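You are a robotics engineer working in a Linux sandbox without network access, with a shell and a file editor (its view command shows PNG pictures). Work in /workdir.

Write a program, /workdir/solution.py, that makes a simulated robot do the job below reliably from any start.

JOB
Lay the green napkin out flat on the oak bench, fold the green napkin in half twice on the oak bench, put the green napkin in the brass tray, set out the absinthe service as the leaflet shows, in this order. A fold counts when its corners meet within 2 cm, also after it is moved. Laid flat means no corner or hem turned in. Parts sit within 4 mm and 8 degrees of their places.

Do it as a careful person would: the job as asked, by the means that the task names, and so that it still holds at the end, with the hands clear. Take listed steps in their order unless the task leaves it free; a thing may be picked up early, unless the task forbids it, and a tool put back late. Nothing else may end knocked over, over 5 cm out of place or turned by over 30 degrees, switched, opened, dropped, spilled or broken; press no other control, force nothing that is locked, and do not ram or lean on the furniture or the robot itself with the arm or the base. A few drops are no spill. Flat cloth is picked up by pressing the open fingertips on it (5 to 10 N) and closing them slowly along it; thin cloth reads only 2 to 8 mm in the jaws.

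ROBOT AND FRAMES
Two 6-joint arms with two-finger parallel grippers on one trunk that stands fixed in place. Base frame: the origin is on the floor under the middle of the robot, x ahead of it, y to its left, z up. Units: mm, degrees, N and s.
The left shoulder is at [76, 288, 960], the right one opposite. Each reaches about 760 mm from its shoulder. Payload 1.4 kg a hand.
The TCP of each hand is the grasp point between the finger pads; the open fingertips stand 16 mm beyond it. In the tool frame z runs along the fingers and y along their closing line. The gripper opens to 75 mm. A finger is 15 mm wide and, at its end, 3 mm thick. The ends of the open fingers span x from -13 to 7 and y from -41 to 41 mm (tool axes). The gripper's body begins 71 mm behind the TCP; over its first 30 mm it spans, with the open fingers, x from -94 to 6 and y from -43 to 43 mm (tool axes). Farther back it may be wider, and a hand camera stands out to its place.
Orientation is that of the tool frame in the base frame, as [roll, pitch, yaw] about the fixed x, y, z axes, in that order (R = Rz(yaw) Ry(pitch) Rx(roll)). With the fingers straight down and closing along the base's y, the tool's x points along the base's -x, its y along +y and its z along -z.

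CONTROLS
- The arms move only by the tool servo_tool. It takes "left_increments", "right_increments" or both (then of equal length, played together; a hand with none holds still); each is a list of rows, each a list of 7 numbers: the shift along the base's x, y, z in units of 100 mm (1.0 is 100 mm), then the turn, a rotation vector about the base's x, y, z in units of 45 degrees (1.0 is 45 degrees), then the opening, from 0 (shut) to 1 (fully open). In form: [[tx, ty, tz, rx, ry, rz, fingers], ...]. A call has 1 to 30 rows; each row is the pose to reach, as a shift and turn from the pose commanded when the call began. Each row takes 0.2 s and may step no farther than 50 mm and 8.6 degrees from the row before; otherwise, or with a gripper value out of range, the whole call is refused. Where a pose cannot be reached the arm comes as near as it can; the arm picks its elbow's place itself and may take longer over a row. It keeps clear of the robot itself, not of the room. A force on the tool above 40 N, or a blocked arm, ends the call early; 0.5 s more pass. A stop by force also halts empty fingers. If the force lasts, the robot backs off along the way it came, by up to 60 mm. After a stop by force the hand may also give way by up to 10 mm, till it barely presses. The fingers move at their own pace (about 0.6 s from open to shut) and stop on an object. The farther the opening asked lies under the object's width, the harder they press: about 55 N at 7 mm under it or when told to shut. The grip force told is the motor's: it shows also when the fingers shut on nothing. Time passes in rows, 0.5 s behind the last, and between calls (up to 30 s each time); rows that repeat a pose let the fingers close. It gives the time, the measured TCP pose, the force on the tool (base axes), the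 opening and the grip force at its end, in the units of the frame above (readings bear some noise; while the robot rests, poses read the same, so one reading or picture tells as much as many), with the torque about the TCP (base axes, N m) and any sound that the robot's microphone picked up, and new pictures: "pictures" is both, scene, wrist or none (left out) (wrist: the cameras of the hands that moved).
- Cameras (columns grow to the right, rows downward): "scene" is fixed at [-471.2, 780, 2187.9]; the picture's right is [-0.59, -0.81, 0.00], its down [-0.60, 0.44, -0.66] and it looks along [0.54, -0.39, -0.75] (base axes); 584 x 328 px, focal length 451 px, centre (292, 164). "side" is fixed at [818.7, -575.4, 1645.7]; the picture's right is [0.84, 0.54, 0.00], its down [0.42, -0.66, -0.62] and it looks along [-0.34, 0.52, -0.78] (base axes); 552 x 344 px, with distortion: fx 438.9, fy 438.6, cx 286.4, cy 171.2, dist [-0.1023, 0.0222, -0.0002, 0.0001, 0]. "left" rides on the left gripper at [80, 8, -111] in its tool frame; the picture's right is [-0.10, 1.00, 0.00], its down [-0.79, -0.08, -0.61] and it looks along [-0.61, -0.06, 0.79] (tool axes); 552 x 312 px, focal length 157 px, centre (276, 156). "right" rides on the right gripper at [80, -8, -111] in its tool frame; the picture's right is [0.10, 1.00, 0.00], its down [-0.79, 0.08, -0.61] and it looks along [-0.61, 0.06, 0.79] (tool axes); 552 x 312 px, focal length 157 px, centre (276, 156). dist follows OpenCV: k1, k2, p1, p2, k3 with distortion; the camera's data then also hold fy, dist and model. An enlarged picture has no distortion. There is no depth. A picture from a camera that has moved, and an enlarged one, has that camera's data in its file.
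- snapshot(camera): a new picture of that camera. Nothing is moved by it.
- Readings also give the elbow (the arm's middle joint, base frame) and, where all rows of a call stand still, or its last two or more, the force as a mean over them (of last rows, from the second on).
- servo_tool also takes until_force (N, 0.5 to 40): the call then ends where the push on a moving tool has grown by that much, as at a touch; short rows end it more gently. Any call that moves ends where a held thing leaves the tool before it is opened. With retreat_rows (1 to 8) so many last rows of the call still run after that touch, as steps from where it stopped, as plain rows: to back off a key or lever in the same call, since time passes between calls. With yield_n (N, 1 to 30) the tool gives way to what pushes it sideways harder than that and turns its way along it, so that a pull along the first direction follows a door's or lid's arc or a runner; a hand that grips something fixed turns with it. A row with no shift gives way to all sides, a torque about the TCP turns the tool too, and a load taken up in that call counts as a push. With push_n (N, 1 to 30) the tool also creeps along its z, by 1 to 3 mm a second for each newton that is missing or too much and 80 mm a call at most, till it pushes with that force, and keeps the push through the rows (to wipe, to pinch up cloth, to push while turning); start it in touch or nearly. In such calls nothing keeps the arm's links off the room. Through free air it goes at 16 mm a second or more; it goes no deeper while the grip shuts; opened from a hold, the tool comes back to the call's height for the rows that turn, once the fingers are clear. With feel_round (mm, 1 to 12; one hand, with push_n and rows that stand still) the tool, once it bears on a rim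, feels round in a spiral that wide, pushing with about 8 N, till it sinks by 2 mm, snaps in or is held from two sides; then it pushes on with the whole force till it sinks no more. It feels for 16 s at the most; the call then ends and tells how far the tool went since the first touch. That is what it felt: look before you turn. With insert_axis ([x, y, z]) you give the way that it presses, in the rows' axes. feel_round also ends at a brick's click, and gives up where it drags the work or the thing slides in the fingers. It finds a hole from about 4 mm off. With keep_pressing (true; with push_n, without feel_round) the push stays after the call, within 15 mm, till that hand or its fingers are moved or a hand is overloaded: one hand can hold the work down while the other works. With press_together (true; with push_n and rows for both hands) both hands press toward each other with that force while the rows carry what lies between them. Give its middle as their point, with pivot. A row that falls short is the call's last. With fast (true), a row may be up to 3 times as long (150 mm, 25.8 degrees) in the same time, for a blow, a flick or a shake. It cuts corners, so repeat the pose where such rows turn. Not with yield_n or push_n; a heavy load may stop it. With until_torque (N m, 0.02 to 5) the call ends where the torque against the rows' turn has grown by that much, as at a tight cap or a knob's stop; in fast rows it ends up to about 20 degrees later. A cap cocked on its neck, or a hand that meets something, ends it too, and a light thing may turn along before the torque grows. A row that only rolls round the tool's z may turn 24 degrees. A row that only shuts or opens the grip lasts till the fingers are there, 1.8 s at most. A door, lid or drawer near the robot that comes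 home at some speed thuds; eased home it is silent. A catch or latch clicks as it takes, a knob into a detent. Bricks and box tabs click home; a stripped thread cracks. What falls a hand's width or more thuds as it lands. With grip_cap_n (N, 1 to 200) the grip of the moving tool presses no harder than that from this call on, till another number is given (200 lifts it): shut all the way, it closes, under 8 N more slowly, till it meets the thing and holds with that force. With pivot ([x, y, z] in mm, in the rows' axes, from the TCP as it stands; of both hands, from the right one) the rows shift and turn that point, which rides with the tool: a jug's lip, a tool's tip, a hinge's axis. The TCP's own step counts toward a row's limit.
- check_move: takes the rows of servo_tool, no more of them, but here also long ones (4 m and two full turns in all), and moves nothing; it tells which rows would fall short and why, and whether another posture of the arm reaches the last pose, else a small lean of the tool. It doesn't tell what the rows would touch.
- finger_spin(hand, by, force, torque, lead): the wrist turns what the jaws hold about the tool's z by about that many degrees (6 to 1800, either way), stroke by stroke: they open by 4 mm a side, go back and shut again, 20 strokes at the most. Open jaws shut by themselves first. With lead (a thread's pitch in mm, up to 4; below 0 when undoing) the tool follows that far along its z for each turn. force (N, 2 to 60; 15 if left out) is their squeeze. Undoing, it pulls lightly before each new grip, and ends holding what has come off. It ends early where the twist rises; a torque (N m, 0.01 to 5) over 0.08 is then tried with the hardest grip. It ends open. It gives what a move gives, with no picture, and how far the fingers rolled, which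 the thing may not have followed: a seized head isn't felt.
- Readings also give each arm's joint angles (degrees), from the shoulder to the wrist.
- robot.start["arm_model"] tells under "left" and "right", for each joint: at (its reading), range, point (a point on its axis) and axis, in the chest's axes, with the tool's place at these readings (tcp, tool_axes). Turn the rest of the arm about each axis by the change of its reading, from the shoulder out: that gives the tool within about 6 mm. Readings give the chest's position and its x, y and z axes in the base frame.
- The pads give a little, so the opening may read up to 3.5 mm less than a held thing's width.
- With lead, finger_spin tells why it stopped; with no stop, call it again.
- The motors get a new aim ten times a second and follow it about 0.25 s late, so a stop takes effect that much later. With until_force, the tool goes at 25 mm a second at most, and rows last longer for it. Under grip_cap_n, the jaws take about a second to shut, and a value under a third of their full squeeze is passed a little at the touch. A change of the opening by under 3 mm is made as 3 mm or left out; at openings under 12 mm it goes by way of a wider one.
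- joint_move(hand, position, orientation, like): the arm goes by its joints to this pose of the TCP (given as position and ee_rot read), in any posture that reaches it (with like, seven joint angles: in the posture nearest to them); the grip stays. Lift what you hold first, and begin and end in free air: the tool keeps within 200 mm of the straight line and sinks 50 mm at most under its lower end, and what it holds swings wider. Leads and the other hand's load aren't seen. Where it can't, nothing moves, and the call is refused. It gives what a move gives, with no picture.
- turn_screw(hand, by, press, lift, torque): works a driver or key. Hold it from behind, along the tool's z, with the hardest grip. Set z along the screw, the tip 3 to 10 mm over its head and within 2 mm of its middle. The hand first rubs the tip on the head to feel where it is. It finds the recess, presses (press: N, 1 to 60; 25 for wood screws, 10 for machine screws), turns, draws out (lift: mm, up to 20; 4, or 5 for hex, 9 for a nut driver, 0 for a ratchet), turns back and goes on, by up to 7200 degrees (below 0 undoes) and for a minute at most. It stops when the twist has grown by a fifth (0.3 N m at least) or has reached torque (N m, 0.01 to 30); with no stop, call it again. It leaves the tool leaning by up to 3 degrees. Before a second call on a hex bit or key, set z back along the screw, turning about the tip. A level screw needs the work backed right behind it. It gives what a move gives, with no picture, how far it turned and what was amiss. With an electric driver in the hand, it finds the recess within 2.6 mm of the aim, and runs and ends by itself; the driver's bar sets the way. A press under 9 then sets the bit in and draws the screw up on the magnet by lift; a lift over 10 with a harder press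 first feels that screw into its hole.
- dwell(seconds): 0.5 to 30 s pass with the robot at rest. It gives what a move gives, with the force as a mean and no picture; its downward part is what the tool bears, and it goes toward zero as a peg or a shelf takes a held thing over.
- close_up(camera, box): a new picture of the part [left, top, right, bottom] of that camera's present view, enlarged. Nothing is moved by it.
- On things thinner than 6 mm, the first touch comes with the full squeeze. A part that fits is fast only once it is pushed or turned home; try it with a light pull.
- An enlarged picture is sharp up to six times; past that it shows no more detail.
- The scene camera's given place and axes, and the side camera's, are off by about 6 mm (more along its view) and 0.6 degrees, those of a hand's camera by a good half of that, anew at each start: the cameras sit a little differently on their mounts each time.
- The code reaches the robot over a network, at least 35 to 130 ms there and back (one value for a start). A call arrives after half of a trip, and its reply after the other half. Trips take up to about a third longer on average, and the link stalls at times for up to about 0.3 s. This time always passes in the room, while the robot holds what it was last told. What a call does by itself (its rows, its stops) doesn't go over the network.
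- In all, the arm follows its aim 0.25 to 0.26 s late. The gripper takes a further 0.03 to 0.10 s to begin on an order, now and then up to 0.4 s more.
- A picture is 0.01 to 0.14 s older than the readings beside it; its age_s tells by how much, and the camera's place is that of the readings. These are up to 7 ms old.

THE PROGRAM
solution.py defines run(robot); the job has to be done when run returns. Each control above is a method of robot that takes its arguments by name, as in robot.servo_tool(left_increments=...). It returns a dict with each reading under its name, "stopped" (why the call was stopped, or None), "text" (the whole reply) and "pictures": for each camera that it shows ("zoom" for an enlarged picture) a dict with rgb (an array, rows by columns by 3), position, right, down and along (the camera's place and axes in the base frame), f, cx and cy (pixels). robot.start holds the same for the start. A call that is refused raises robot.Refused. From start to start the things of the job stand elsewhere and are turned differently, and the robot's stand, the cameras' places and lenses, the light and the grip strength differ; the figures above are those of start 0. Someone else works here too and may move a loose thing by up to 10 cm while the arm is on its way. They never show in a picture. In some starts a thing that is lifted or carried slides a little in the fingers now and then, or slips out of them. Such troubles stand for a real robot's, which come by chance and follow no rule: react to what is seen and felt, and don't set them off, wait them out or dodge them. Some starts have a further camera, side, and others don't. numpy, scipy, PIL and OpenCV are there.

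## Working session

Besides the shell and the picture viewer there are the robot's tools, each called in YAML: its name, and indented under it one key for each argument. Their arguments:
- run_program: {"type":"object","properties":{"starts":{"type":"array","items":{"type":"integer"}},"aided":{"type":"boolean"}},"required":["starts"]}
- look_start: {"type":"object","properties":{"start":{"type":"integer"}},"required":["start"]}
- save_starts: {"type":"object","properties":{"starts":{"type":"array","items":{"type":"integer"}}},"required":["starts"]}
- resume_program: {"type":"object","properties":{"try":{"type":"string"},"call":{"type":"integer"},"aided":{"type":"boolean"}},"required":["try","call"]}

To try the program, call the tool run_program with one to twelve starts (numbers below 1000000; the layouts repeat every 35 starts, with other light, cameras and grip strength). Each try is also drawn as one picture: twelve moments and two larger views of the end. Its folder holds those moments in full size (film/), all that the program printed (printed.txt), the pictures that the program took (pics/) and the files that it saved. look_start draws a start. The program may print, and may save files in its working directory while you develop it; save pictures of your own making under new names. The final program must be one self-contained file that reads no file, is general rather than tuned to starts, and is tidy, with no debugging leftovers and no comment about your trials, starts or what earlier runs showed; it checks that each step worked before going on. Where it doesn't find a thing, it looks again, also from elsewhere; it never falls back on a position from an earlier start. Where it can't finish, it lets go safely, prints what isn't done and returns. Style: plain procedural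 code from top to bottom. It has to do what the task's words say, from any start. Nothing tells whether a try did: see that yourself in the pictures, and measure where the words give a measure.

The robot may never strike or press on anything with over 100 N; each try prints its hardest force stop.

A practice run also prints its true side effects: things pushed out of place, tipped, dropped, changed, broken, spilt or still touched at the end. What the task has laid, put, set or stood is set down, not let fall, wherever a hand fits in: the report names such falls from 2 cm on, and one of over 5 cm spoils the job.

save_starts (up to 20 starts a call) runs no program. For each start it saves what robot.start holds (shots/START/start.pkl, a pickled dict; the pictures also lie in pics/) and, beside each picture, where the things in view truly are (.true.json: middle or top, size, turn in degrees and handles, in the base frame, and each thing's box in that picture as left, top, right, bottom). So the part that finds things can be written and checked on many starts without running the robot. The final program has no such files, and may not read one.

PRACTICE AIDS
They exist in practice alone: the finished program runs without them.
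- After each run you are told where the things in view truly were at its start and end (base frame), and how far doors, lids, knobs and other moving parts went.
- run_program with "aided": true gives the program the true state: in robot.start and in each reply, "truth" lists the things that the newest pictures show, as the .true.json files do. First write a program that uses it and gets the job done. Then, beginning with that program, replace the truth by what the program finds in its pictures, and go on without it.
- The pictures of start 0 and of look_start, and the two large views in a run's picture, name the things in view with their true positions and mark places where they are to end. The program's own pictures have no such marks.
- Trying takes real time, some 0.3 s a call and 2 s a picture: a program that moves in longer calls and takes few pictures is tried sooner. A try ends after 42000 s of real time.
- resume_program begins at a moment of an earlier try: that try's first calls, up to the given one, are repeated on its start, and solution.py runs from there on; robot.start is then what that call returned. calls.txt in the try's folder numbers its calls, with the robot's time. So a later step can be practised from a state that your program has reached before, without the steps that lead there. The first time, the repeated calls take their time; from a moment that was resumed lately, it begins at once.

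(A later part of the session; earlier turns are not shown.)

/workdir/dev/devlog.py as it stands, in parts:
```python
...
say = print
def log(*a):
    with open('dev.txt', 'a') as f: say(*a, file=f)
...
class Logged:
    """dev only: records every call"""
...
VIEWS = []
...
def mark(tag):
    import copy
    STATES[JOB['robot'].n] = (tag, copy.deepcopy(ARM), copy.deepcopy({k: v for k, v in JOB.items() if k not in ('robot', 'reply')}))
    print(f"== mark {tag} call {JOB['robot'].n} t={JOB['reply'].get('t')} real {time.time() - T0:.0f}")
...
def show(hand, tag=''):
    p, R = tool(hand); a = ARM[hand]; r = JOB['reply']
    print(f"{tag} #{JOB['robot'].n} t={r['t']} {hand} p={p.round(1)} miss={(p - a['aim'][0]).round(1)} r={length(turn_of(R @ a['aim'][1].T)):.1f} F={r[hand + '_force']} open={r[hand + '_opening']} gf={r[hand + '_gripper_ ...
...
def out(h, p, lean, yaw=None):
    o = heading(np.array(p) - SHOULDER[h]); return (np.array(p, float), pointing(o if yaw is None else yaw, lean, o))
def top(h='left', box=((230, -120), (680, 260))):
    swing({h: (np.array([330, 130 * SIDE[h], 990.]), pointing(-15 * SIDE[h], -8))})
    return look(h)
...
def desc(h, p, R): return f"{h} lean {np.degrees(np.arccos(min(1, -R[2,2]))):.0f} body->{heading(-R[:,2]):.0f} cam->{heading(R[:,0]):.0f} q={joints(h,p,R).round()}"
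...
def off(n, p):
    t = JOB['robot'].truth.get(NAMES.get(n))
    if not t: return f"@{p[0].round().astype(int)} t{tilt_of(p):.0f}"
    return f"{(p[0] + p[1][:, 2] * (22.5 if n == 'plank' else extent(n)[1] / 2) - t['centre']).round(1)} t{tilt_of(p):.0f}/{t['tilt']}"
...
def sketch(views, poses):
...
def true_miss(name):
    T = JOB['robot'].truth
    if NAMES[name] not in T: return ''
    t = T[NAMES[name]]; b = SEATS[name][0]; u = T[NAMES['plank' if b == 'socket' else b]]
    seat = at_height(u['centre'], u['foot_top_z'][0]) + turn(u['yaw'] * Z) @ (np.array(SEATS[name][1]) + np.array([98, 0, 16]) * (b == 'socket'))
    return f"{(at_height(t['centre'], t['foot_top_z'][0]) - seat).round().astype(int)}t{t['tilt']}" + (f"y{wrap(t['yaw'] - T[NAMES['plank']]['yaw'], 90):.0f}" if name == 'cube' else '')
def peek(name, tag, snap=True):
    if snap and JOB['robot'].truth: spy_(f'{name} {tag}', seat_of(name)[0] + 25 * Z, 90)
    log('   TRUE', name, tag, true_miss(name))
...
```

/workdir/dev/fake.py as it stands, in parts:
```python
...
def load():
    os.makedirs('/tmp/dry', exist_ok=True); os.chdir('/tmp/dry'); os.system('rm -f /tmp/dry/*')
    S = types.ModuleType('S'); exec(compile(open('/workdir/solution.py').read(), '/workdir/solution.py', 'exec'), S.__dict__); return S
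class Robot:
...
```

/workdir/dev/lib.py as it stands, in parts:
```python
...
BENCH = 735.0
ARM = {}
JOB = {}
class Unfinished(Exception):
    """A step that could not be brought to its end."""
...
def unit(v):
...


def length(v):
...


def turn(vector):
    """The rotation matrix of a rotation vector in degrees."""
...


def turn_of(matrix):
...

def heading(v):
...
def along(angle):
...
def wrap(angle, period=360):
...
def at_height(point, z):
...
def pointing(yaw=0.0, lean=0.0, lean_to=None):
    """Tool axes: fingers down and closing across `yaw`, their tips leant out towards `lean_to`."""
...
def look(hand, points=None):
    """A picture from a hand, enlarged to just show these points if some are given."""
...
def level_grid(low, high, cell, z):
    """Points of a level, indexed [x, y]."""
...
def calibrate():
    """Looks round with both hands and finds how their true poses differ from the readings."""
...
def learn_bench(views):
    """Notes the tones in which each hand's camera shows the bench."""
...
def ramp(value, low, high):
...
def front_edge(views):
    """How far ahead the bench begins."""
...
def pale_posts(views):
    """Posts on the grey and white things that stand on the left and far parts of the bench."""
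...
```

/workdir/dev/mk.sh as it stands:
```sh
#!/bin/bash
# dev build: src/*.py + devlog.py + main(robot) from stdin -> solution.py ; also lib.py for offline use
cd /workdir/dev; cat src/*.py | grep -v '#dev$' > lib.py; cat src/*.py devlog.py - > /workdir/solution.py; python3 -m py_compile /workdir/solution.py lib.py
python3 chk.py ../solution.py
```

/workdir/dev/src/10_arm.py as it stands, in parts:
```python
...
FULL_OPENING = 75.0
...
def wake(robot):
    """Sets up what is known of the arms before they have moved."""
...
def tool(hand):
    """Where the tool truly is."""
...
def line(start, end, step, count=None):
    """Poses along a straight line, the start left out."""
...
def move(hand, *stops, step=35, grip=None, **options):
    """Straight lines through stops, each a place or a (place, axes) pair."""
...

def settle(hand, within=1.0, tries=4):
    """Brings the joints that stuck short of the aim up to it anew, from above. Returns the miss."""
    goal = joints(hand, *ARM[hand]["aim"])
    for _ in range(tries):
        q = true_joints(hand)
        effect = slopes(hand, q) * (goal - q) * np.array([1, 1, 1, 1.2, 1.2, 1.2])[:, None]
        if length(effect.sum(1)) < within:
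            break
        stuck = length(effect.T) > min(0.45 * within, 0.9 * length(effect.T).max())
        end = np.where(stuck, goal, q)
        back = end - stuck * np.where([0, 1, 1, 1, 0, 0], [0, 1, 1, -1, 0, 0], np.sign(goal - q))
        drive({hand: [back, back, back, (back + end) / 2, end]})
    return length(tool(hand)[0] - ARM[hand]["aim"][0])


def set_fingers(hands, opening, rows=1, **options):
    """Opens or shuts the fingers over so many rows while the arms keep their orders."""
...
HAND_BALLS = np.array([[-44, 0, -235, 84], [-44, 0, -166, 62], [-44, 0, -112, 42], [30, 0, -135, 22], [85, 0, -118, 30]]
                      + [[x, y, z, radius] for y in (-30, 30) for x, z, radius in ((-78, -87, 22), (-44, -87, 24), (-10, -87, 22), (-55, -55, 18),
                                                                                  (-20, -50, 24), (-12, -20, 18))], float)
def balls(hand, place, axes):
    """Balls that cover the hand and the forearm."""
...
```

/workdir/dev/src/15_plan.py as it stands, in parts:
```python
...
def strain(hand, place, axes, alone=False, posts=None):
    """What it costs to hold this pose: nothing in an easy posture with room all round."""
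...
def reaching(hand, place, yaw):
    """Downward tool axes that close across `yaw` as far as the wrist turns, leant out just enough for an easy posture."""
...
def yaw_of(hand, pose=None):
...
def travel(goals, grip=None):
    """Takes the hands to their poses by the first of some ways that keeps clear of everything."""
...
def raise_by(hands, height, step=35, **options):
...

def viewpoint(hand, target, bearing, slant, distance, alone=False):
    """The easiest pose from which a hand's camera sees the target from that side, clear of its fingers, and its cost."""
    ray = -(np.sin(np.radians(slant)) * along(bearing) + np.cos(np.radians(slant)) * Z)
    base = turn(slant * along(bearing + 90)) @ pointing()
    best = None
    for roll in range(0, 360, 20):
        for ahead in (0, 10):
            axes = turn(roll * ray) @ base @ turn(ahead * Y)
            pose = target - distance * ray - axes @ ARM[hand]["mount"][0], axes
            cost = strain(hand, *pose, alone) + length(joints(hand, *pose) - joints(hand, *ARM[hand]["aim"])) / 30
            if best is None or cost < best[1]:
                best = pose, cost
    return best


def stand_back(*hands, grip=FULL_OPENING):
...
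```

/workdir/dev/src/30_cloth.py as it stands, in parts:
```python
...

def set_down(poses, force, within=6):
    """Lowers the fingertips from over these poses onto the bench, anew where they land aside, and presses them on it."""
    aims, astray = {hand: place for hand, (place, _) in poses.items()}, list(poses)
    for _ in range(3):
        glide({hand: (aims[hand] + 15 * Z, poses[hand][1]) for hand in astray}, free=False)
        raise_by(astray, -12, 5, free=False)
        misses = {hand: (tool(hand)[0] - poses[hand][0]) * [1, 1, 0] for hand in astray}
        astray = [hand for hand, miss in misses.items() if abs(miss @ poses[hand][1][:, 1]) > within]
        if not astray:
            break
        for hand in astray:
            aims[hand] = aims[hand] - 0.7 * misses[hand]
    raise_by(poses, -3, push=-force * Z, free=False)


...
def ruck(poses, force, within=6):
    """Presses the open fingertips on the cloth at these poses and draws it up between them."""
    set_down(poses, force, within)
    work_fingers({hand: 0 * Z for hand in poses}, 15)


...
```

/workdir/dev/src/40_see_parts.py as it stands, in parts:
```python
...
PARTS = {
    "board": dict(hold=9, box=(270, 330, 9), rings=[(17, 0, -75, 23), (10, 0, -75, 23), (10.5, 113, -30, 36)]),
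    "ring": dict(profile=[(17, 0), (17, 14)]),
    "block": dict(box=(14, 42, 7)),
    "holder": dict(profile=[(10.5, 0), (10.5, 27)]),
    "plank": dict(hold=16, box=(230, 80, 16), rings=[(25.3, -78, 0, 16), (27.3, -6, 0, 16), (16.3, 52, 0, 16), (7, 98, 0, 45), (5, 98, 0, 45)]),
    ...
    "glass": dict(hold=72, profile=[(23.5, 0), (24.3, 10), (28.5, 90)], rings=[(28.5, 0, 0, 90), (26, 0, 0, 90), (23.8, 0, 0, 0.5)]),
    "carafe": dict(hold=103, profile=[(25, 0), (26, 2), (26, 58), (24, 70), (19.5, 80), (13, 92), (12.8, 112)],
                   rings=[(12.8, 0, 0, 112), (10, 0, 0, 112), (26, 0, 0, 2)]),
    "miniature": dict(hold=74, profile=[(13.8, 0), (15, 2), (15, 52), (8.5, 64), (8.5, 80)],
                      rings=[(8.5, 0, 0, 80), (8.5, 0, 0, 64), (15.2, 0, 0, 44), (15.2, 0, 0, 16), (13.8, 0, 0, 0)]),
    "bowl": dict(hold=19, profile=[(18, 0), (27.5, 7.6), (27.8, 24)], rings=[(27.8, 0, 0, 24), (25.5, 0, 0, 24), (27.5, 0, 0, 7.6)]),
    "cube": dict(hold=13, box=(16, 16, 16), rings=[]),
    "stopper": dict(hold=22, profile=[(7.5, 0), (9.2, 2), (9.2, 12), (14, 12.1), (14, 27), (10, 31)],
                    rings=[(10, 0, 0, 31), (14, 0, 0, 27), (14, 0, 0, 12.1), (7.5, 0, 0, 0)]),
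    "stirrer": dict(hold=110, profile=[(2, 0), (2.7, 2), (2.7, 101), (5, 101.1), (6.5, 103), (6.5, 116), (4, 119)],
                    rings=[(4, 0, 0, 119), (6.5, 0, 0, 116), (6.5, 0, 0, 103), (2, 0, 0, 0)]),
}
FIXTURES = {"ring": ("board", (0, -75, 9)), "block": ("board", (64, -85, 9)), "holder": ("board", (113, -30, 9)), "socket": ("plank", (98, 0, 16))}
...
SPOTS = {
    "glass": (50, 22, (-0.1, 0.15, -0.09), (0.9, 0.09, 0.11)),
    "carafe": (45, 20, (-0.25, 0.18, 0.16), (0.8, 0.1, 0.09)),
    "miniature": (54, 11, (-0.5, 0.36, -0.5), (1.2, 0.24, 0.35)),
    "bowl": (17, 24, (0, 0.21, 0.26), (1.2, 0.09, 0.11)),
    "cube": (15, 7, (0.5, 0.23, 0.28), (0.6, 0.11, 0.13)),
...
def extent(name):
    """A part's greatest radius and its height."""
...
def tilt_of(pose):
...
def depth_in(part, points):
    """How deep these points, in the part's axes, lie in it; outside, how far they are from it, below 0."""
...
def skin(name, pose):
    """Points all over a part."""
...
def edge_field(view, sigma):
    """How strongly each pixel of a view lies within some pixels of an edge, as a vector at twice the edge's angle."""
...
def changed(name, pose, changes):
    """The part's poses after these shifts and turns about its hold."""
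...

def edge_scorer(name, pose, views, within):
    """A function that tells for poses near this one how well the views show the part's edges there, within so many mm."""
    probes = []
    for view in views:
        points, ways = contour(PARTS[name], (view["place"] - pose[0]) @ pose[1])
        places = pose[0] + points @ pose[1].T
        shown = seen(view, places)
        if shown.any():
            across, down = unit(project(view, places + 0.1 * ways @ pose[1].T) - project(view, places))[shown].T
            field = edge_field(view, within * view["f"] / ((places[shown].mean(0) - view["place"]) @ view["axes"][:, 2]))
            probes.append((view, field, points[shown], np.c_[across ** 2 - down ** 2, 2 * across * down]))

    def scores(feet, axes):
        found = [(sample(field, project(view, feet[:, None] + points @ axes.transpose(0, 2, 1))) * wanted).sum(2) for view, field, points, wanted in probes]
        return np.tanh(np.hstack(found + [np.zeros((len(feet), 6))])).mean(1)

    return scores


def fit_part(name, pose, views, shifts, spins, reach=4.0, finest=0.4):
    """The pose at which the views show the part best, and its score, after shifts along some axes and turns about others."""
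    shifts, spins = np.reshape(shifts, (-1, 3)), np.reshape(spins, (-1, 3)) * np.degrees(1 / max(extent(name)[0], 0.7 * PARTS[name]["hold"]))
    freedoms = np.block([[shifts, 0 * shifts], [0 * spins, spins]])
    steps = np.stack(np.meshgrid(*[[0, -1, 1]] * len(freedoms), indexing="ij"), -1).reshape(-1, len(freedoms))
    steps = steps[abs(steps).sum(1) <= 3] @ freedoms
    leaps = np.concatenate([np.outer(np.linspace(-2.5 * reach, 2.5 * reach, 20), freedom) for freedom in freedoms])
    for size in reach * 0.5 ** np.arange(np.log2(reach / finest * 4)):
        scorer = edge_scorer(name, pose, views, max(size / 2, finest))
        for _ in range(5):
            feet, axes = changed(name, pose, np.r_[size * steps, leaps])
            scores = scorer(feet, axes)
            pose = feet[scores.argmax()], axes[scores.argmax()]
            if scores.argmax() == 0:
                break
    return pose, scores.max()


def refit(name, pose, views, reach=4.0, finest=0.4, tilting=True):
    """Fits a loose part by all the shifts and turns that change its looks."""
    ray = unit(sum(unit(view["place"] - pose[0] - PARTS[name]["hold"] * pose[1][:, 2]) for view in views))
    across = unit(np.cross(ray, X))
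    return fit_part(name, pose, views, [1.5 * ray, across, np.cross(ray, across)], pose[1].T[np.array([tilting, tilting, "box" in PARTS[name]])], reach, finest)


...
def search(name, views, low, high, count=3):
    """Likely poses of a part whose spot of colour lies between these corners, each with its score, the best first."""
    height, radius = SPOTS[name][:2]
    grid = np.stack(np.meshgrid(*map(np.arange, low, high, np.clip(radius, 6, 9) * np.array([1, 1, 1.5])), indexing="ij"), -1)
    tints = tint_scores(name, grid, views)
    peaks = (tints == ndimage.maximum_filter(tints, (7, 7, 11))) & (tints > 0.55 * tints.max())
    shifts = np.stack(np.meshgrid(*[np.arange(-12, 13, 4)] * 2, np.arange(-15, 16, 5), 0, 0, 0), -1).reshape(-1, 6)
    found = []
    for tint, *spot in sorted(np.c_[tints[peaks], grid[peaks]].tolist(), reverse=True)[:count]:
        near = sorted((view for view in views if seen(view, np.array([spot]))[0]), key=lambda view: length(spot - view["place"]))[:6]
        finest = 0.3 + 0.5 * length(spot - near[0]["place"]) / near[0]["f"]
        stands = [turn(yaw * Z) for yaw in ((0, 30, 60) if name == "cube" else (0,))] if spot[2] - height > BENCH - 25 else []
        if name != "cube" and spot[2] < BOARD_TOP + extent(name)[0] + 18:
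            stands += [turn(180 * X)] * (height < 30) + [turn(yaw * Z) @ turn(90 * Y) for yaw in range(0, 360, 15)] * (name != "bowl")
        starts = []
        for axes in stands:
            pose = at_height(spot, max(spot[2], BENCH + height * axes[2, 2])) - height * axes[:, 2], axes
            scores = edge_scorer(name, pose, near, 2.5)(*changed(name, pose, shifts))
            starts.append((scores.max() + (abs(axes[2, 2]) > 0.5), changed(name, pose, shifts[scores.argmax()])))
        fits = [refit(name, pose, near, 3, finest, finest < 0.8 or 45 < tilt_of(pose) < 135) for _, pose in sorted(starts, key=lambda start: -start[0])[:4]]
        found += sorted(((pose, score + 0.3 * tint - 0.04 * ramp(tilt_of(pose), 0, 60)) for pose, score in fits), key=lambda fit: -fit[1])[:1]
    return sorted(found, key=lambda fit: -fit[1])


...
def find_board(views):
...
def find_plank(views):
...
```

```bash
cd /workdir/dev; cp -r src src_old10; python3 - <<'E'
import re
def sub(f,a,b,n=1):
    s=open(f).read(); assert a in s,(f,a); open(f,'w').write(s.replace(a,b) if n==0 else s.replace(a,b,n))
f='src/40_see_parts.py'
sub(f,'profile=[(25, 0), (26, 2), (26, 58)','profile=[(24, 0), (26, 3), (26, 58)'); sub(f,'(26, 0, 0, 2)]','(26, 0, 0, 3)]')
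sub(f,'''profile=[(13.8, 0), (15, 2), (15, 52), (8.5, 64), (8.5, 80)],
                      rings=[(8.5, 0, 0, 80), (8.5, 0, 0, 64), (15.2, 0, 0, 44), (15.2, 0, 0, 16), (13.8, 0, 0, 0)]),''','''profile=[(13.5, 0), (15, 2), (15, 52), (8.2, 64), (8.2, 80)],
                      rings=[(8.2, 0, 0, 80), (8.2, 0, 0, 64), (15, 0, 0, 52), (15.2, 0, 0, 44), (15.2, 0, 0, 18), (13.5, 0, 0, 0)]),''')
sub(f,'profile=[(18, 0), (27.5, 7.6), (27.8, 24)], rings=[(27.8, 0, 0, 24), (25.5, 0, 0, 24), (27.5, 0, 0, 7.6)]','profile=[(19, 0), (24.5, 10.9), (29, 11), (29, 24)], rings=[(29, 0, 0, 24), (26.5, 0, 0, 24), (29, 0, 0, 11)]')
sub(f,'''profile=[(7.5, 0), (9.2, 2), (9.2, 12), (14, 12.1), (14, 27), (10, 31)],
                    rings=[(10, 0, 0, 31), (14, 0, 0, 27), (14, 0, 0, 12.1), (7.5, 0, 0, 0)]),''','''profile=[(7.5, 0), (9, 3), (9, 13.6), (14, 13.7), (14, 27), (10, 31)],
                    rings=[(10, 0, 0, 31), (14, 0, 0, 27), (14, 0, 0, 13.7), (7.5, 0, 0, 0)]),''')
sub(f,'''(6.5, 0, 0, 103), (2, 0, 0, 0)]),
''','''(6.5, 0, 0, 103), (2.3, 0, 0, 0.5)]),
''')
s=open(f).read(); a=s.index('def fit_part'); b=s.index('def refit')
s=s[:a]+'''def fit_part(name, pose, views, shifts, spins, reach=4.0, finest=0.4, stay=0.0):
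    """The pose at which the views show the part best, and its score, after shifts along some axes and turns about others.

    With `stay`, each change has to gain so much of the score, and a large one a few times that.
    """
    shifts, spins = np.reshape(shifts, (-1, 3)), np.reshape(spins, (-1, 3)) * np.degrees(1 / max(extent(name)[0], 0.7 * PARTS[name]["hold"]))
    freedoms = np.block([[shifts, 0 * shifts], [0 * spins, spins]])
    steps = np.stack(np.meshgrid(*[[0, -1, 1]] * len(freedoms), indexing="ij"), -1).reshape(-1, len(freedoms))
    steps, total = steps[abs(steps).sum(1) <= 3], 0
    leaps = np.kron(np.eye(len(freedoms)), np.linspace(-2.5 * reach, 2.5 * reach, 20)[:, None])
    for size in reach * 0.5 ** np.arange(np.log2(reach / finest * 4)):
        scorer, changes = edge_scorer(name, pose, views, max(size / 2, finest)), np.r_[size * steps, leaps]
        for _ in range(5):
            feet, axes = changed(name, pose, changes @ freedoms)
            scores = scorer(feet, axes)
            best = np.argmax(scores - stay * np.log1p((total + changes) ** 2 / 4).sum(1))
            pose, total = (feet[best], axes[best]), total + changes[best]
            if best == 0:
                break
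    return pose, scores[best]


'''+s[b:]
open(f,'w').write(s)
sub(f,'def edge_scorer(name, pose, views, within):','def edge_scorer(name, pose, views, margin):'); sub(f,'edge_field(view, within *','edge_field(view, margin *')
sub(f,'''        found += sorted(((pose, score + 0.3 * tint - 0.04 * ramp(tilt_of(pose), 0, 60)) for pose, score in fits), key=lambda fit: -fit[1])[:1]''',
'''        found += sorted(((pose, score + 0.3 * tint - 0.04 * ramp(tilt_of(pose), 0, 60) - 0.2 * ramp(skin(name, pose)[:, 2].min(), BENCH - 6, BENCH - 20))
                         for pose, score in fits), key=lambda fit: -fit[1])[:1]''')
f='src/15_plan.py'
sub(f,'def viewpoint(hand, target, bearing, slant, distance, alone=False):','def viewpoint(hand, target, bearing, slant, distance, alone=False, aheads=(0, 10)):'); sub(f,'for ahead in (0, 10):','for ahead in aheads:')
sub('src/10_arm.py','def settle(hand, within=1.0','def settle(hand, margin=1.0'); sub('src/10_arm.py','< within:','< margin:'); sub('src/10_arm.py','0.45 * within','0.45 * margin')
sub('src/30_cloth.py','within=6','margin=6',0); sub('src/30_cloth.py','> within]','> margin]'); sub('src/30_cloth.py','force, within)','force, margin)')
E
grep -n "within=" src/*.py
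cat > src/45_find_parts.py <<'E'
# ---------------------------------------------------------------- keeping track of the parts

HIGH = 915.0

# For each part, in the leaflet's order: what it goes on, where its foot is then, and how deep it sinks in.
SEATS = {
    "glass": ("plank", (-78, 0, 8), 8),
    "carafe": ("plank", (-6, 0, 8), 8),
    "miniature": ("plank", (52, 0, 8), 8),
    "bowl": ("glass", (0, 0, 79.3), 11),
    "cube": ("bowl", (0, 0, 3), 0),
    "stopper": ("carafe", (0, 0, 98.7), 13),
    "stirrer": ("socket", (0, 0, 2), 27),
}


def within(pose, place):
    """The pose of a thing that stands at this place of another."""
    return pose[0] + pose[1] @ place, pose[1]


def hold_of(name, pose):
    return within(pose, PARTS[name]["hold"] * Z)[0]


def seat_of(name):
    base, place, _ = SEATS[name]
    return within(JOB["things"][base], place)[0], JOB["things"]["plank"][1]


def box_round(points, margin):
    return np.stack(np.meshgrid(*np.transpose([np.min(points, 0) - margin, np.max(points, 0) + margin])), -1).reshape(-1, 3)


def note(name, pose):
    """Keeps in mind where a thing is, with all that is on it, and sets the posts that the arms keep clear of."""
    things = JOB["things"]
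    things[name] = pose
    for fixture, (owner, place) in FIXTURES.items():
        if owner == name:
            note(fixture, within(pose, place))
    for part in JOB["seated"]:
        if SEATS[part][0] == name:
            note(part, seat_of(part))
    JOB["posts"] = list(JOB["others"])
    for name in things.keys() & {*SEATS, "plank", "socket"}:
        (radius, height), (foot, axes) = extent(name), things[name]
        ends = foot + np.array([-75 * X, 75 * X] if name == "plank" else [0 * Z, height * Z]) @ axes.T
        JOB["posts"] += [(x, y, min(radius, 40) + 11, skin(name, things[name])[:, 2].max())
                         for x, y, _ in np.linspace(*ends, 1 + round(length((ends[1] - ends[0])[:2]) / 45))]


def behind(view, poses):
    """The view with these parts counted as standing in front."""
    covers = list(view["other"])
    for name, (foot, axes) in poses.items():
        radii, heights = np.transpose(PARTS[name].get("profile", [(11, 0), (11, 16)]))
        covers += [(*(foot + height * axes[:, 2]), 0.9 * np.interp(height, heights, radii)) for height in np.arange(radii[0], heights[-1], 6)]
    return {**{key: value for key, value in view.items() if key != "clear"}, "other": covers}


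def refit_plank(views, reach):
    parts = {name: JOB["things"][name] for name in JOB["seated"]}
    return refit("plank", JOB["things"]["plank"], [behind(view, parts) for view in views], reach, 0.4, False)


def look_round():
    """Pictures of the whole board from six places over it."""
    middle, views = JOB["things"]["board"][0], []
    for ahead, left, yaw in ((-70, 150, 20), (50, 170, 60), (10, -30, 95), (50, -110, 0), (-80, -110, -20), (-10, 90, -60)):
        place = at_height(middle + (ahead, left, 0), 965)
        travel({"right": (place, reaching("right", place, yaw))}, FULL_OPENING)
        views.append(look("right"))
    return views


def take_stock(views=()):
    """Looks round and notes where the board and all the loose parts are. Returns the likely poses of each."""
    views = [*views, *look_round()]
    note("board", refit("board", JOB["things"]["board"], views, 3, 1.2, False)[0])
    middle = JOB["things"]["board"][0]
    found = {name: search(name, views, np.array([JOB["front"], middle[1] - 190, BENCH + 5]), middle + (280, 340, 140))
             for name in SEATS if name not in JOB["seated"]}
    found["plank"] = [find_plank(views)]
    for name, options in found.items():
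        if options:
            note(name, options[0][0])
    log('stock', *[f"{n[:4]} {off(n, o[0][0])} {[round(float(s), 2) for _, s in o]}" for n, o in found.items() if o])  #dev
    return {name: [pose for pose, _ in options] for name, options in found.items()}


def room_for(points, apart=()):
    """How far these points are from the bench and from all things but the named ones."""
    return min([points[:, 2].min() - BENCH] + [-depth_in(PARTS[name], (points - foot) @ axes).max()
                                               for name, (foot, axes) in JOB["things"].items() if name not in apart])


def close_views(points, names):
    """Enlarged pictures of these points from two sides, from which no other things than the named ones stand before them."""
    target, views, bearings = (points.min(0) + points.max(0)) / 2, [], np.arange(0, 360, 30)
    for _ in range(2):
        options = []
        for bearing in bearings:
            pose, cost = viewpoint("right", target, bearing, 30, np.clip(1070 - target[2], 240, 310), aheads=[16])
            sight = target + np.outer(np.arange(0, 160, 10), along(bearing) / 2 + 0.87 * Z)
            options.append((cost + max(0, HIGH - 5 - pose[0][2]) + max(0, 12 - room_for(sight, [*names, "board", "plank"])), bearing, pose))
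        _, bearing, pose = min(options, key=lambda option: option[0])
        travel({"right": pose}, FULL_OPENING)
        views.append(look("right", points))
        bearings = bearings[abs(wrap(bearings - bearing)) > 70]
    return views


def stirrer_in_tube(pose, views):
    """The stirrer's rod is hard to see: where it stands in a tube, its foot is taken to be at the foot of that."""
    head = hold_of("stirrer", pose)
    for tube in ("holder", "socket"):
        if length(head - hold_of("stirrer", JOB["things"][tube])) < 20:
            way = unit(head - refit(tube, JOB["things"][tube], views, 3, 0.4, False)[0][0])
            return head - PARTS["stirrer"]["hold"] * way, turn(np.degrees(np.cross(Z, way)))
    return pose


def examine(name, pose):
    """Looks closely at where a part is thought to be, and notes its pose. Tells whether it is there."""
    views = close_views(box_round(skin(name, pose), 12), [name])
    if name == "plank":
        found = [refit_plank(views, 4)]
    else:
        spot = within(pose, SPOTS[name][0] * Z)[0]
        found = search(name, views, spot - 30, spot + 30, 1)
    log('examine', name, *[f"{off(name, p)} {s:.2f}" for p, s in found])  #dev
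    if not found or found[0][1] < (0.36 if name == "plank" else 0.42):
        sketch(views, {name: p for p, s in found})  #dev
        return False
    note(name, stirrer_in_tube(found[0][0], views) if name == "stirrer" else found[0][0])
    sketch(views, {name: JOB['things'][name]})  #dev
    return True


def locate(name):
    """Makes sure where a part is; if it is not where it was last seen, looks for it all round."""
    if name in JOB["things"] and examine(name, JOB["things"][name]):
        return
    if not any(examine(name, pose) for pose in take_stock()[name]):
        raise Unfinished(f"the {name} is not to be seen")
E
sed -i 's/"holder": dict(profile=\[(10.5, 0), (10.5, 27)\]),/"holder": dict(hold=27, profile=[(10.5, 0), (10.5, 27)], rings=[(10.5, 0, 0, 27), (4, 0, 0, 27), (10.5, 0, 0, 0)]),/' src/40_see_parts.py
cat > src/50_parts.py <<'E'


# ---------------------------------------------------------------- planning the moves of parts

# How wide each part is in the jaws, how hard it is gripped and what it weighs.
GRIPS = {"glass": (57, 35, 1.0), "carafe": (26, 35, 1.0), "miniature": (16, 35, 0.5), "bowl": (56, 25, 0.4), "cube": (16, 9, 0),
         "stopper": (27, 25, 0.2), "stirrer": (12, 35, 0.1)}
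PAD = np.array([-3.0, 0, 8])
FINGER = np.array([(x, y, z) for z, back, thick in ((16, -7, 3), (8, -14, 5), (0, -20, 7), (-10, -29, 10), (-20, -37, 14), (-32, -47, 18), (-45, -58, 23), (-58, -70, 27))
                   for x in np.linspace(back, 6, 2 - back // 9) for y in (0, thick / 2, thick)])


def room_for_hand(pose, opening, apart):
    """How far the right hand is from the bench and from all things but the named ones."""
    place, axes = pose
    fingers = place + np.concatenate([(FINGER + min(opening, FULL_OPENING) / 2 * Y) * (1, side, 1) for side in (-1, 1)]) @ axes.T
    body = balls("right", place, axes)[np.r_[HAND_BALLS[:, 2] < -70, [True] * 5]]
    return min([room_for(fingers, apart)] + [(-depth_in(PARTS[name], (body[:, :3] - foot) @ turned) - body[:, 3]).min()
                                             for name, (foot, turned) in JOB["things"].items() if name not in apart])


def holds(name, pose, lean, opening, top, apart):
    """The tool's poses from which it can hold a part at this lean to its axis, coming straight down from this height, with their costs."""
    found = []
    for yaw in range(0, 360, 90 if name == "cube" else 15):
        axes = pose[1] @ pointing(yaw, lean)
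        place = hold_of(name, pose) - axes @ PAD
        if axes[2, 2] < -0.3 and abs(axes[2, 1]) < 0.45:
            cost = 150 * abs(axes[2, 1]) + 20 * (1 + axes[2, 2]) + max(strain("right", at_height(place, z), axes, True, []) for z in (place[2], top))
            if cost < 200:
                room = min(room_for_hand((place + up * Z, axes), opening, apart) for up in (4, 20, 45, 80))
                found.append((cost + max(0, 9 - room) ** 2, (place, axes)))
    return found


def way_across(name, start, end, rise):
    """The lowest good way, as poses of the tool, on which a part is carried between two holds, and its cost."""
    held = (skin(name, JOB["things"][name]) - start[0]) @ start[1]
    ways = []
    for up in range(0, 141, 20):
        height = max(start[0][2] + 45, end[0][2] + rise) + up
        stops = [(at_height(start[0], height), start[1]), (at_height(end[0], height), end[1])]
        poses = [stops[0], *line(*stops, 20)]
        room = min(min(room_for(place + held @ axes.T, [name]), room_for_hand((place, axes), GRIPS[name][0], [name])) for place, axes in poses)
        ways.append((stops, max(strain("right", *pose, True, []) for pose in poses) + max(0, 15 - room) ** 2 + up / 20))
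        if room > 15:
            break
    return min(ways, key=lambda way: way[1])


def plan_move(name, goal, rise, apart=()):
    """The cost of the best move of a part to this pose, its hold and its way. The part comes down by `rise` at least."""
    pose, width = JOB["things"][name], GRIPS[name][0]
    plans = []
    for lean in range(-170, 181, 10) if tilt_of(pose) + tilt_of(goal) > 45 else range(-10, 41, 10):
        starts = holds(name, pose, lean, width + 18, HIGH, [name])
        ends = holds(name, goal, lean, width + 8, max(HIGH, hold_of(name, goal)[2] + rise), [name, *apart]) if starts else []
        plans += sorted(((one + other + abs(lean - 15) / 10 + abs(yaw_of("right", start) - yaw_of("right", end)) / 20, start, end)
                         for one, start in starts for other, end in ends), key=lambda plan: plan[0])[:5]
    best = np.inf, None, None
    for cost, start, end in sorted(plans, key=lambda plan: plan[0])[:14]:
        if cost + 8 < best[0]:
            way, way_cost = way_across(name, start, end, rise)
            best = min(best, (cost + way_cost, start, way), key=lambda plan: plan[0])
    return best


def free_places(name):
    """A few places on the board, apart from each other, with the most room round them for this part."""
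    foot, axes = JOB["things"]["board"]
    places = foot + level_grid((-75, -130), (105, 135), 10, PARTS["board"]["box"][2]).reshape(-1, 3) @ axes.T
    room = np.min([-depth_in(PARTS[other], (places + up * Z - where) @ turned) for other, (where, turned) in JOB["things"].items()
                   if other not in (name, "board") for up in (5, 20)], axis=0)
    worth, found = np.minimum(room, extent(name)[0] + 30) - abs(places[:, 0] - 370) / 20, []
    for _ in range(4):
        found.append(places[worth.argmax()])
        worth[length(places - found[-1]) < 70] = -np.inf
    return [place for place in found if room[length(places - place).argmin()] > extent(name)[0] + 6]


def squared(name, pose):
    """The same pose, told with the part's y level, and for the cube with its topmost face as its top. A slight tilt is left out."""
    middle, axes = within(pose, extent(name)[1] / 2 * Z)
    if name == "cube":
        axes = max(axes @ Rotation.create_group("O").as_matrix(), key=lambda axes: axes[2, 2])
    if tilt_of((middle, axes)) < (7 if name != "stirrer" else 0.5):
        axes = turn(heading(axes[:, 0]) * Z)
        return (middle - 8 * Z if name == "cube" else hold_of(name, pose) - PARTS[name]["hold"] * Z), axes
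    if name != "cube":
        axes = turn(heading(axes[:, 2]) * Z) @ turn(tilt_of(pose) * Y)
    return middle - extent(name)[1] / 2 * axes[:, 2], axes


def plan_parking(name):
    """A goal on the board, with the cost, hold and way of the move: upright, or else lying so that it can be stood up from there."""
    places, (radius, height) = free_places(name), extent(name)
    lying = [turn(bearing * Z) @ turn(90 * Y) for bearing in (0, 45, -45)]
    best = None, np.inf, None, None
    for goal in [(place, STILL) for place in places] + [(place + radius * Z - height / 2 * axes[:, 2], axes) for axes in lying for place in places]:
        if best[1] > 60 + 2 * tilt_of(goal) and room_for(skin(name, goal), [name, "board"]) > 4:
            best = min(best, (goal, *plan_move(name, goal, 30)), key=lambda plan: plan[1])
    return best


# ---------------------------------------------------------------- handling the parts

def grips(name):
    return -6 < ARM["right"]["opening"] - GRIPS[name][0] < 4.5 and JOB["reply"]["right_gripper_force"] > 3


def carry(name, *stops, **options):
    """Takes the held part through these poses of the tool. Tells whether it is still in the hand."""
    for stop in stops:
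        for _ in range(3):
            if not grips(name) or not move("right", stop, **options)["stopped"]:
                break
    return grips(name)


def let_go():
    """Opens the fingers a little and goes straight up."""
    set_fingers("right", min(ARM["right"]["opening"] + 9, FULL_OPENING), grip_cap_n=200)
    show('right', 'open')  #dev
    raise_by(["right"], 22, 8, push=0 * Z, free=False)
    raise_by(["right"], max(1, HIGH - ARM["right"]["aim"][0][2]))


def pick_up(name, hold):
    """Takes a part at this hold, if it is still seen there from just over it. Tells whether it is in the hand."""
    (place, axes), pose, (width, force, weight) = hold, JOB["things"][name], GRIPS[name]
    over = skin(name, pose)[:, 2].max() + 32 - place[2]
    travel({"right": (at_height(place, max(HIGH, place[2] + over)), axes)}, min(width + 18, FULL_OPENING))
    move("right", place + over * Z)
    settle("right", 2)
    view = look("right", box_round(skin(name, pose), 8))
    found, score = fit_part(name, pose, [view], [X, Y], [], 3)
    log('   seen', (found[0] - pose[0]).round(1), round(score, 2)); sketch([view], {name: found})  #dev
    if score < 0.22 or length(found[0] - pose[0]) > 9:
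        return False
    note(name, found)
    place = place + found[0] - pose[0]
    move("right", place + (over - 8) * Z, place, step=10, free=False)
    if length(tool("right")[0] - place) > 6:
        return False
    set_fingers("right", width + 4, rest=1)
    set_fingers("right", 0, grip_cap_n=force, rest=5)
    show('right', 'shut')  #dev
    place, axes = tool("right")
    JOB["held"] = (found[0] - place) @ axes - (hold_of(name, found) - place) @ axes[:, 1] * Y, axes.T @ found[1]
    return carry(name, (place + 35 * Z, axes), step=10, push=weight * Z, free=False)


def held_pose():
    """Where the part in the hand is."""
    place, axes = tool("right")
    return place + axes @ JOB["held"][0], axes @ JOB["held"][1]


def presenting(name, goal, up):
    """The tool's pose at which the held part is so far over this pose, turned no more than need be."""
    axes = ARM["right"]["aim"][1]
    axes = turn(np.degrees(np.cross(axes @ JOB["held"][1][:, 2], goal[1][:, 2]))) @ axes
    if name == "cube":
        axes = turn(wrap(heading(goal[1][:, 0]) - heading(axes @ JOB["held"][1][:, 0]), 90) * Z) @ axes
    return goal[0] + up * Z - axes @ JOB["held"][0], axes


def see_held(name, goal, up):
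    """Comes down to so far over the goal, and looks on the way, against two backgrounds, how the part lies in the fingers."""
    views = []
    for height in (up + 20, up):
        if not carry(name, presenting(name, goal, height), step=20):
            return False
        views.append(look("right", box_round(skin(name, held_pose()), 8)))
    views[0].update(place=views[1]["place"], axes=views[1]["axes"], tool=views[1]["tool"])
    place, axes = tool("right")
    ray, closing = unit(place - views[1]["place"]), axes[:, 1]
    shifts = [ray, np.cross(ray, closing)] + [closing / 3] * (name != "cube")
    if name == "stirrer":
        pose, score = fit_part(name, held_pose(), views, shifts, [np.cross(closing, Z)], 2, 0.3, 0.03)
        angles = np.arange(-12, 12, 0.15)
        feet, turned = changed(name, pose, np.outer(angles, np.r_[0 * Z, closing]))
        best = np.argmax(edge_scorer("tip", pose, views, 0.3)(feet, turned) - 0.02 * np.log1p(angles ** 2))
        pose = feet[best], turned[best]
    else:
        pose, score = fit_part(name, held_pose(), views, shifts, [closing], 2.5, 0.3, 0.02)
    log('   held', ((pose[0] - place) @ axes - JOB['held'][0]).round(1), round(score, 2), off(name, pose)); sketch(views[1:], {name: pose})  #dev
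    JOB["held"] = (pose[0] - place) @ axes, axes.T @ pose[1]
    return True


def see_base(name):
    """Looks past the held part at what it is to go on, and notes its pose. Tells whether it is still there."""
    base = SEATS[name][0]
    pose, seat = JOB["things"][base], seat_of(name)[0]
    points = skin(base, pose)
    in_front = {name: held_pose(), **{part: JOB["things"][part] for part in JOB["seated"] if base == "plank"}}
    view = behind(look("right", box_round(points[length(points - seat) < 85], 6)), in_front)
    found, score = fit_part(base, pose, [view], [X, Y], [Z] * (base == "plank"), 2.5, 0.3, 0.01)
    log('   base', (within(found, SEATS[name][1])[0] - seat).round(1), round(score, 2), off(base, found)); sketch([view], {base: found})  #dev
    if score > 0.25:
        note(base, found)
    return score > 0.25


def hover(name, goal, up):
    """Brings the foot of the held part right over this pose, from above."""
    for _ in range(5):
        move("right", presenting(name, goal, up + 14), presenting(name, goal, up), step=8)
        miss = held_pose()[0] - goal[0] - up * Z
        log('   hover', miss.round(1), round(tilt_of(held_pose()), 1))  #dev
        if length(miss[:2]) < (0.8 if SEATS[name][0] == "plank" else 1.3):
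            break
        move("right", presenting(name, goal, up + 8))
        settle("right", 1.0, 2)


def release(name):
    """Lets go of the part that stands on something."""
    note(name, held_pose())
    move("right", tool("right"), push=0 * Z, free=False)
    let_go()


def put_down(name, goal):
    """Sets the held part down on a level place. Tells whether it got there."""
    if see_held(name, goal, 20) and carry(name, presenting(name, goal, 8), presenting(name, goal, -2), step=5, free=False):
        release(name)
        return True
    return False


def insert(name):
    """Sets the held part into its seat. Where it catches on the rim, it is pushed aside towards the middle, and is next aimed that way."""
    sink, aside = SEATS[name][2], 0 * Z
    for _ in range(7):
        if not (see_held(name, seat_of(name), sink + 16) and see_base(name)):
            return False
        goal = seat_of(name)[0] + aside, seat_of(name)[1]
        hover(name, goal, sink + 5)
        peek(name, 'hover')  #dev
        if not carry(name, presenting(name, goal, -2.5), step=3, free=False):
            return False
        miss = held_pose()[0] - goal[0]
        log('   down', miss.round(1), JOB['reply']['right_force']); peek(name, 'down')  #dev
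        if miss[2] < max(2.5, sink / 3) and length(miss[:2]) < 4 + sink / 6:
            release(name)
            return True
        aside = 0.7 * aside + unit(miss * (1, 1, 0))
        carry(name, tool("right")[0] + 15 * Z, free=False)
    return False


def is_seated(name):
    """Looks at a part and what it stands on, and tells whether it is at its seat."""
    seat = seat_of(name)
    points = skin(name, seat) if name != "cube" else skin("bowl", JOB["things"]["bowl"])
    views = close_views(box_round(points, 18), [name, SEATS[name][0]])
    if name == "cube":
        note("bowl", refit("bowl", JOB["things"]["bowl"], views, 2, 0.4, False)[0])
        seat = seat_of(name)
    pose, score = fit_part(name, seat, views, STILL, STILL[2:] if name == "cube" else STILL[:2], 3, 0.4, 0.005)
    miss = hold_of(name, pose) - hold_of(name, seat)
    skew = length(turn_of(pose[1] @ seat[1].T)) * (name != "stirrer")
    log('seated?', name, miss.round(1), round(skew, 1), round(score, 2)); sketch(views, {name: pose}); peek(name, 'end', False)  #dev
    return score > 0.25 and skew < 6 and abs(miss[2]) < 4.5 and length(miss[:2]) < {"stirrer": 10, "cube": 2.8}.get(name, 5)


def park(name):
    """Takes a part to a free place on the board, upright if it can be. Tells whether it got there."""
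    goal, cost, hold, way = plan_parking(name)
    log('== park', name, round(cost), *([goal[0].round(), round(tilt_of(goal)), desc('right', *hold), desc('right', *way[1])] if hold else []))  #dev
    if cost > 300:
        raise Unfinished(f"there is no way to take the {name}")
    if pick_up(name, hold) and carry(name, *way, step=28) and put_down(name, goal):
        return True
    let_go()
    return False


def take_to_seat(name):
    """Takes a part to its seat, or back if it won't go in, or first to a place from where it can. Tells whether it went in."""
    base, _, sink = SEATS[name]
    cost, hold, way = plan_move(name, seat_of(name), sink + 36, [base, "glass"] * (name == "cube"))
    log('== plan', name, round(min(cost, 999)), *([desc('right', *hold), desc('right', *way[1]), round(way[1][0][2])] if hold else []))  #dev
    start = JOB["things"][name]
    if cost > (150 if tilt_of(start) < 45 else 30):
        park(name)
        return False
    if pick_up(name, hold) and carry(name, *way, step=28) and insert(name):
        return True
    if not (carry(name, *way[::-1], step=28) and put_down(name, start)):
        let_go()
    return False


def set_out(name):
    """Puts a part at its seat."""
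    for attempt in range(7):
        if attempt or not JOB["seated"]:
            locate("plank")
        locate(name)
        note(name, squared(name, JOB["things"][name]))
        if length(JOB["things"][name][0] - seat_of(name)[0]) < 8 and is_seated(name) or take_to_seat(name) and is_seated(name):
            JOB["seated"].append(name)
            note(name, seat_of(name))
            return
    raise Unfinished(f"the {name} did not go into its seat")


def clear_bench():
    """Puts the parts that lie beside the board, where the napkin is to be spread, on the board."""
    foot, axes = JOB["things"]["board"]
    for name in SEATS:
        for _ in range(4):
            if name in JOB["things"] and name not in ("glass", "carafe") and ((skin(name, JOB["things"][name]) - foot) @ axes)[:, 0].min() > -130:
                break
            locate(name)
            note(name, squared(name, JOB["things"][name]))
            if ((skin(name, JOB["things"][name]) - foot) @ axes)[:, 0].min() > -140:
                break
            park(name)
E
python3 - <<'E'
f='/workdir/dev/src/40_see_parts.py'; s=open(f).read()
s=s.replace('''(2.3, 0, 0, 0.5)]),
''','''(2.3, 0, 0, 0.5)]),
    "tip": dict(profile=[(2, 0), (2.7, 2), (2.7, 12)], rings=[(2.3, 0, 0, 0.5)]),
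''',1); open(f,'w').write(s)
E
cat > m_asm.py <<'E'
def begin(robot):
    wake(robot); JOB['side'] = 'side' in robot.start['pictures']; JOB['fixed'] = robot.log[0][3]
    views, fit = calibrate(); learn_bench(views)
    for v, w in zip(views, VIEWS): w['play'] = v['play']
    JOB.update(front=front_edge(views), others=pale_posts(views), things={}, seated=[], keep=True)
    own = [view for view in views if view['hand'] == 'right']
    note('board', find_board(own)[0]); stand_back('left'); take_stock(own); log('fit', fit); mark('cal')
def main(robot):
    begin(robot); clear_bench(); mark('clear')
    for name in SEATS:
        try: set_out(name); say(name[:4], true_miss(name), end='; ')
        except Unfinished as e: say(e, end='; '); break
        mark(name)
E
./mk.sh < m_asm.py; sed -n 1,30p t30.py
```

```text
UNDEFINED h in top 2418
UNDEFINED lift in unpinch 2426
from pv import *
import time
NAMES={'plank':'walnut serving plank','glass':'reservoir glass','carafe':'small carafe','miniature':'absinthe miniature','bowl':'dripper bowl','cube':'absinthe sugar cube','stopper':'carafe stopper','stirrer':'stirrer'}
def true_pose(n,T):
    t=T[NAMES[n]]; return at_height(t['centre'],t['foot_top_z'][0]),turn(t['yaw']*Z)
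def free(n,tilt=False):
    f=list(np.eye(6)[:3])
    if 'box' in PARTS[n]: f.append(np.eye(6)[5]*57/extent(n)[0])
    if n=='stirrer' or tilt: f+=list(np.eye(6)[3:5]*57/max(extent(n)*[1,.5]))
    return f
def draw(v,n,pose,im=None,col=(0,0,255)):
    im=(255*(v['rgb']/255.)**.7).astype(np.uint8) if im is None else im
    p,w=contour(PARTS[n],(v['place']-pose[0])@pose[1])
    for q in project(v,pose[0]+p@pose[1].T): cv2.circle(im,tuple(np.clip(q*16,-9999,99999).round().astype(int)),12,col,-1,cv2.LINE_AA,4)
    return im
if __name__=='__main__':
    L=load('089_start280'); ARM.update(L['arm'])
    T={t['name']:t for t in pickle.load(open('/workdir/runs/088_start280/log.pkl','rb'))['log'][0][2]['truth']}
    ims=[]; DATA=[]
    for n in PARTS:
        vs=[update_view(v) for v in L['views'] if v['part'].endswith(n)]
        if not vs: continue
        t0=time.time(); pose,s=fit_part(n,true_pose(n,T),vs,free(n)); print(n,pose[0],true_pose(n,T)[0],turn_of(pose[1]),s,time.time()-t0)
        for v in vs: seen(v,pose[0][None])
        DATA.append((n,pose,vs)); ims+=[draw(v,n,pose) for v in vs[:1]]
    for r in '140 141 142 153 154 159 163'.split():
        L,T=part_views('084_start'+r); out=[]
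        for n in PARTS:
            vs=[v for v in L['views'] if v.get('part','').endswith(n)]
            pose,s=fit_part(n,true_pose(n,T),vs,free(n),6); out.append(f"{n[:4]} {(pose[0]-true_pose(n,T)[0]).round().astype(int)} {s:.2f}")
```

```bash
cd /workdir/dev; cat > t43.py <<'E'
import sys,time,fake,common,numpy as np
S=fake.load(); globals().update({k:v for k,v in S.__dict__.items() if k not in('print','__name__')})
for n in map(int,sys.argv[1:]):
  for flip in (0,180):
    r=S.Logged(fake.Robot(S,n)); S.wake(r); JOB.update(others=[],things={},seated=[]); T=r.truth; odd=False
    for k,m in NAMES.items():
        t=T[m]; c=np.array(t['centre'],float)
        if t['tilt']>45 and k!='cube': R=turn((t['yaw']+flip)*Z)@turn(t['tilt']*Y); note(k,(c-R[:,2]*extent(k)[1]/2,R)); odd=True
        else: note(k,(at_height(c,t['foot_top_z'][0]),turn(t['yaw']*Z)))
    if flip and not odd: continue
    out=[]; t0=time.time(); foot,axes=JOB['things']['board']
    for k in SEATS:
        for _ in range(3):
            if ((skin(k,JOB['things'][k])-foot)@axes)[:,0].min()>-140 and tilt_of(JOB['things'][k])<45: break
            note(k,squared(k,JOB['things'][k])); g,c,h,w=plan_parking(k); out.append(f'P{k[:3]}({heading(JOB["things"][k][1][:,2]):.0f}) {c:.0f}'+(f' t{tilt_of(g):.0f} l{180-tilt_of(h):.0f}>{180-tilt_of(w[1]):.0f}' if h else ''))
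            if not h: break
            note(k,g)
    for k in SEATS:
        b,_,sink=SEATS[k]; c,h,w=plan_move(k,seat_of(k),sink+36,[b,'glass']*(k=='cube')); out.append(f'{c:.0f}'); JOB['seated'].append(k); note(k,seat_of(k))
    print(n,*out,f'{time.time()-t0:.0f}s',flush=True)
E
python3 t43.py $(seq 0 16) > /tmp/a.txt 2>&1 & python3 t43.py $(seq 17 34) > /tmp/b.txt 2>&1; wait; cat /tmp/a.txt /tmp/b.txt
```

```text
0 7 6 1 15 3 7 2 7s
1 1 1 1 13 16 6 8 6s
2 3 1 11 15 7 6 2 8s
3 Pcub(0) 9 t0 l10>10 2 11 8 15 3 12 3 6s
4 Pgla(-13) 72 t90 l33>33 Pgla(0) 178 t90 l33>33 Pgla(0) 178 t90 l33>33 inf 2 3 13 8 8 3 8s
4 Pgla(167) 21 t0 l47>40 1 2 3 13 8 8 3 6s
5 1 1 1 19 40 13 1 6s
6 1 1 1 13 21 7 1 6s
7 Pbow(0) 2 t0 l10>10 2 1 2 13 65 9 1 7s
8 Pcar(0) 1 t0 l10>10 Pbow(0) 1 t0 l10>10 4 4 3 13 74 8 5 8s
9 Pbow(0) 65 t0 l10>10 7 3 1 13 50 10 1 9s
10 Pgla(-4) 8 t90 l3>0 Pgla(0) 8 t90 l0>0 Pgla(0) 8 t90 l0>0 inf 1 1 13 4 18 1 7s
10 Pgla(176) 25 t0 l27>60 1 1 1 13 4 18 1 6s
11 Pgla(2) 13 t90 l3>0 Pgla(0) 7 t90 l10>10 Pgla(0) 7 t90 l10>10 Pbow(0) 2 t0 l0>0 inf 7 9 13 4 21 1 9s
11 Pgla(-178) 24 t0 l27>60 Pbow(0) 25 t0 l10>10 7 7 9 13 4 21 1 10s
12 Pbow(0) 111 t0 l10>10 1 1 1 13 13 10 1 8s
13 1 1 3 18 52 8 1 6s
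14 1 7 12 13 3 11 10 8s
15 Pgla(-166) 21 t0 l37>50 Pmin(-179) 485 t90 l0>0 Pmin(45) 134 t0 l20>70 1 1 1 13 110 34 1 14s
15 Pgla(14) 8 t90 l3>0 Pgla(0) 179 t0 l20>70 Pmin(1) 38 t0 l20>70 1 1 4 13 110 34 1 9s
16 Pcub(0) 9 t0 l10>10 1 2 1 19 2 7 1 6s
17 Pgla(-131) 182 t0 l36>50 7 1 1 13 8 7 7 8s
17 Pgla(49) inf inf 1 1 13 8 7 7 6s
18 Pbow(0) 4 t0 l10>10 1 1 1 13 101 12 7 7s
19 Pbow(0) 6 t0 l10>10 16 4 16 13 3 86 4 7s
20 Pgla(0) 1 t0 l10>10 1 1 35 54 88 7 1 8s
21 Pgla(-178) 20 t0 l47>40 3 1 7 19 4 7 2 7s
21 Pgla(2) 27 t90 l3>0 Pgla(0) 113 t0 l25>70 3 1 7 19 4 7 2 8s
22 Pbow(0) 1 t0 l10>10 7 7 3 13 8 12 2 8s
23 Pgla(0) 1 t0 l10>10 Pmin(0) 1 t0 l10>10 2 1 1 13 2 12 2 8s
24 Pgla(0) 1 t0 l10>10 8 1 4 13 3 7 3 7s
25 Pgla(0) 6 t0 l10>10 Pbow(0) 68 t0 l0>0 4 3 5 26 19 19 7 9s
26 Pgla(0) 1 t0 l10>10 Pbow(0) 9 t0 l10>10 3 1 1 20 45 14 1 8s
27 Psto(121) 143 t90 l40>50 Psto(-45) 20 t90 l20>20 Psto(0) 19 t90 l20>20 7 1 1 13 36 127 2 26s
27 Psto(-59) 143 t90 l40>50 Psto(-45) 20 t90 l20>20 Psto(0) 19 t90 l20>20 7 1 1 13 36 127 2 29s
28 Pgla(0) 1 t0 l10>10 1 8 3 20 64 9 1 7s
29 Pcub(0) 78 t0 l10>10 3 3 3 25 14 18 7 6s
30 1 1 6 54 100 7 1 6s
31 1 1 1 13 6 7 7 6s
32 7 3 3 48 21 11 3 6s
33 Pmin(0) 1 t0 l10>10 Pbow(0) 1 t0 l10>10 7 1 3 13 5 7 8 10s
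34 Psto(0) 4 t0 l0>0 1 7 3 13 100 7 7 8s
```

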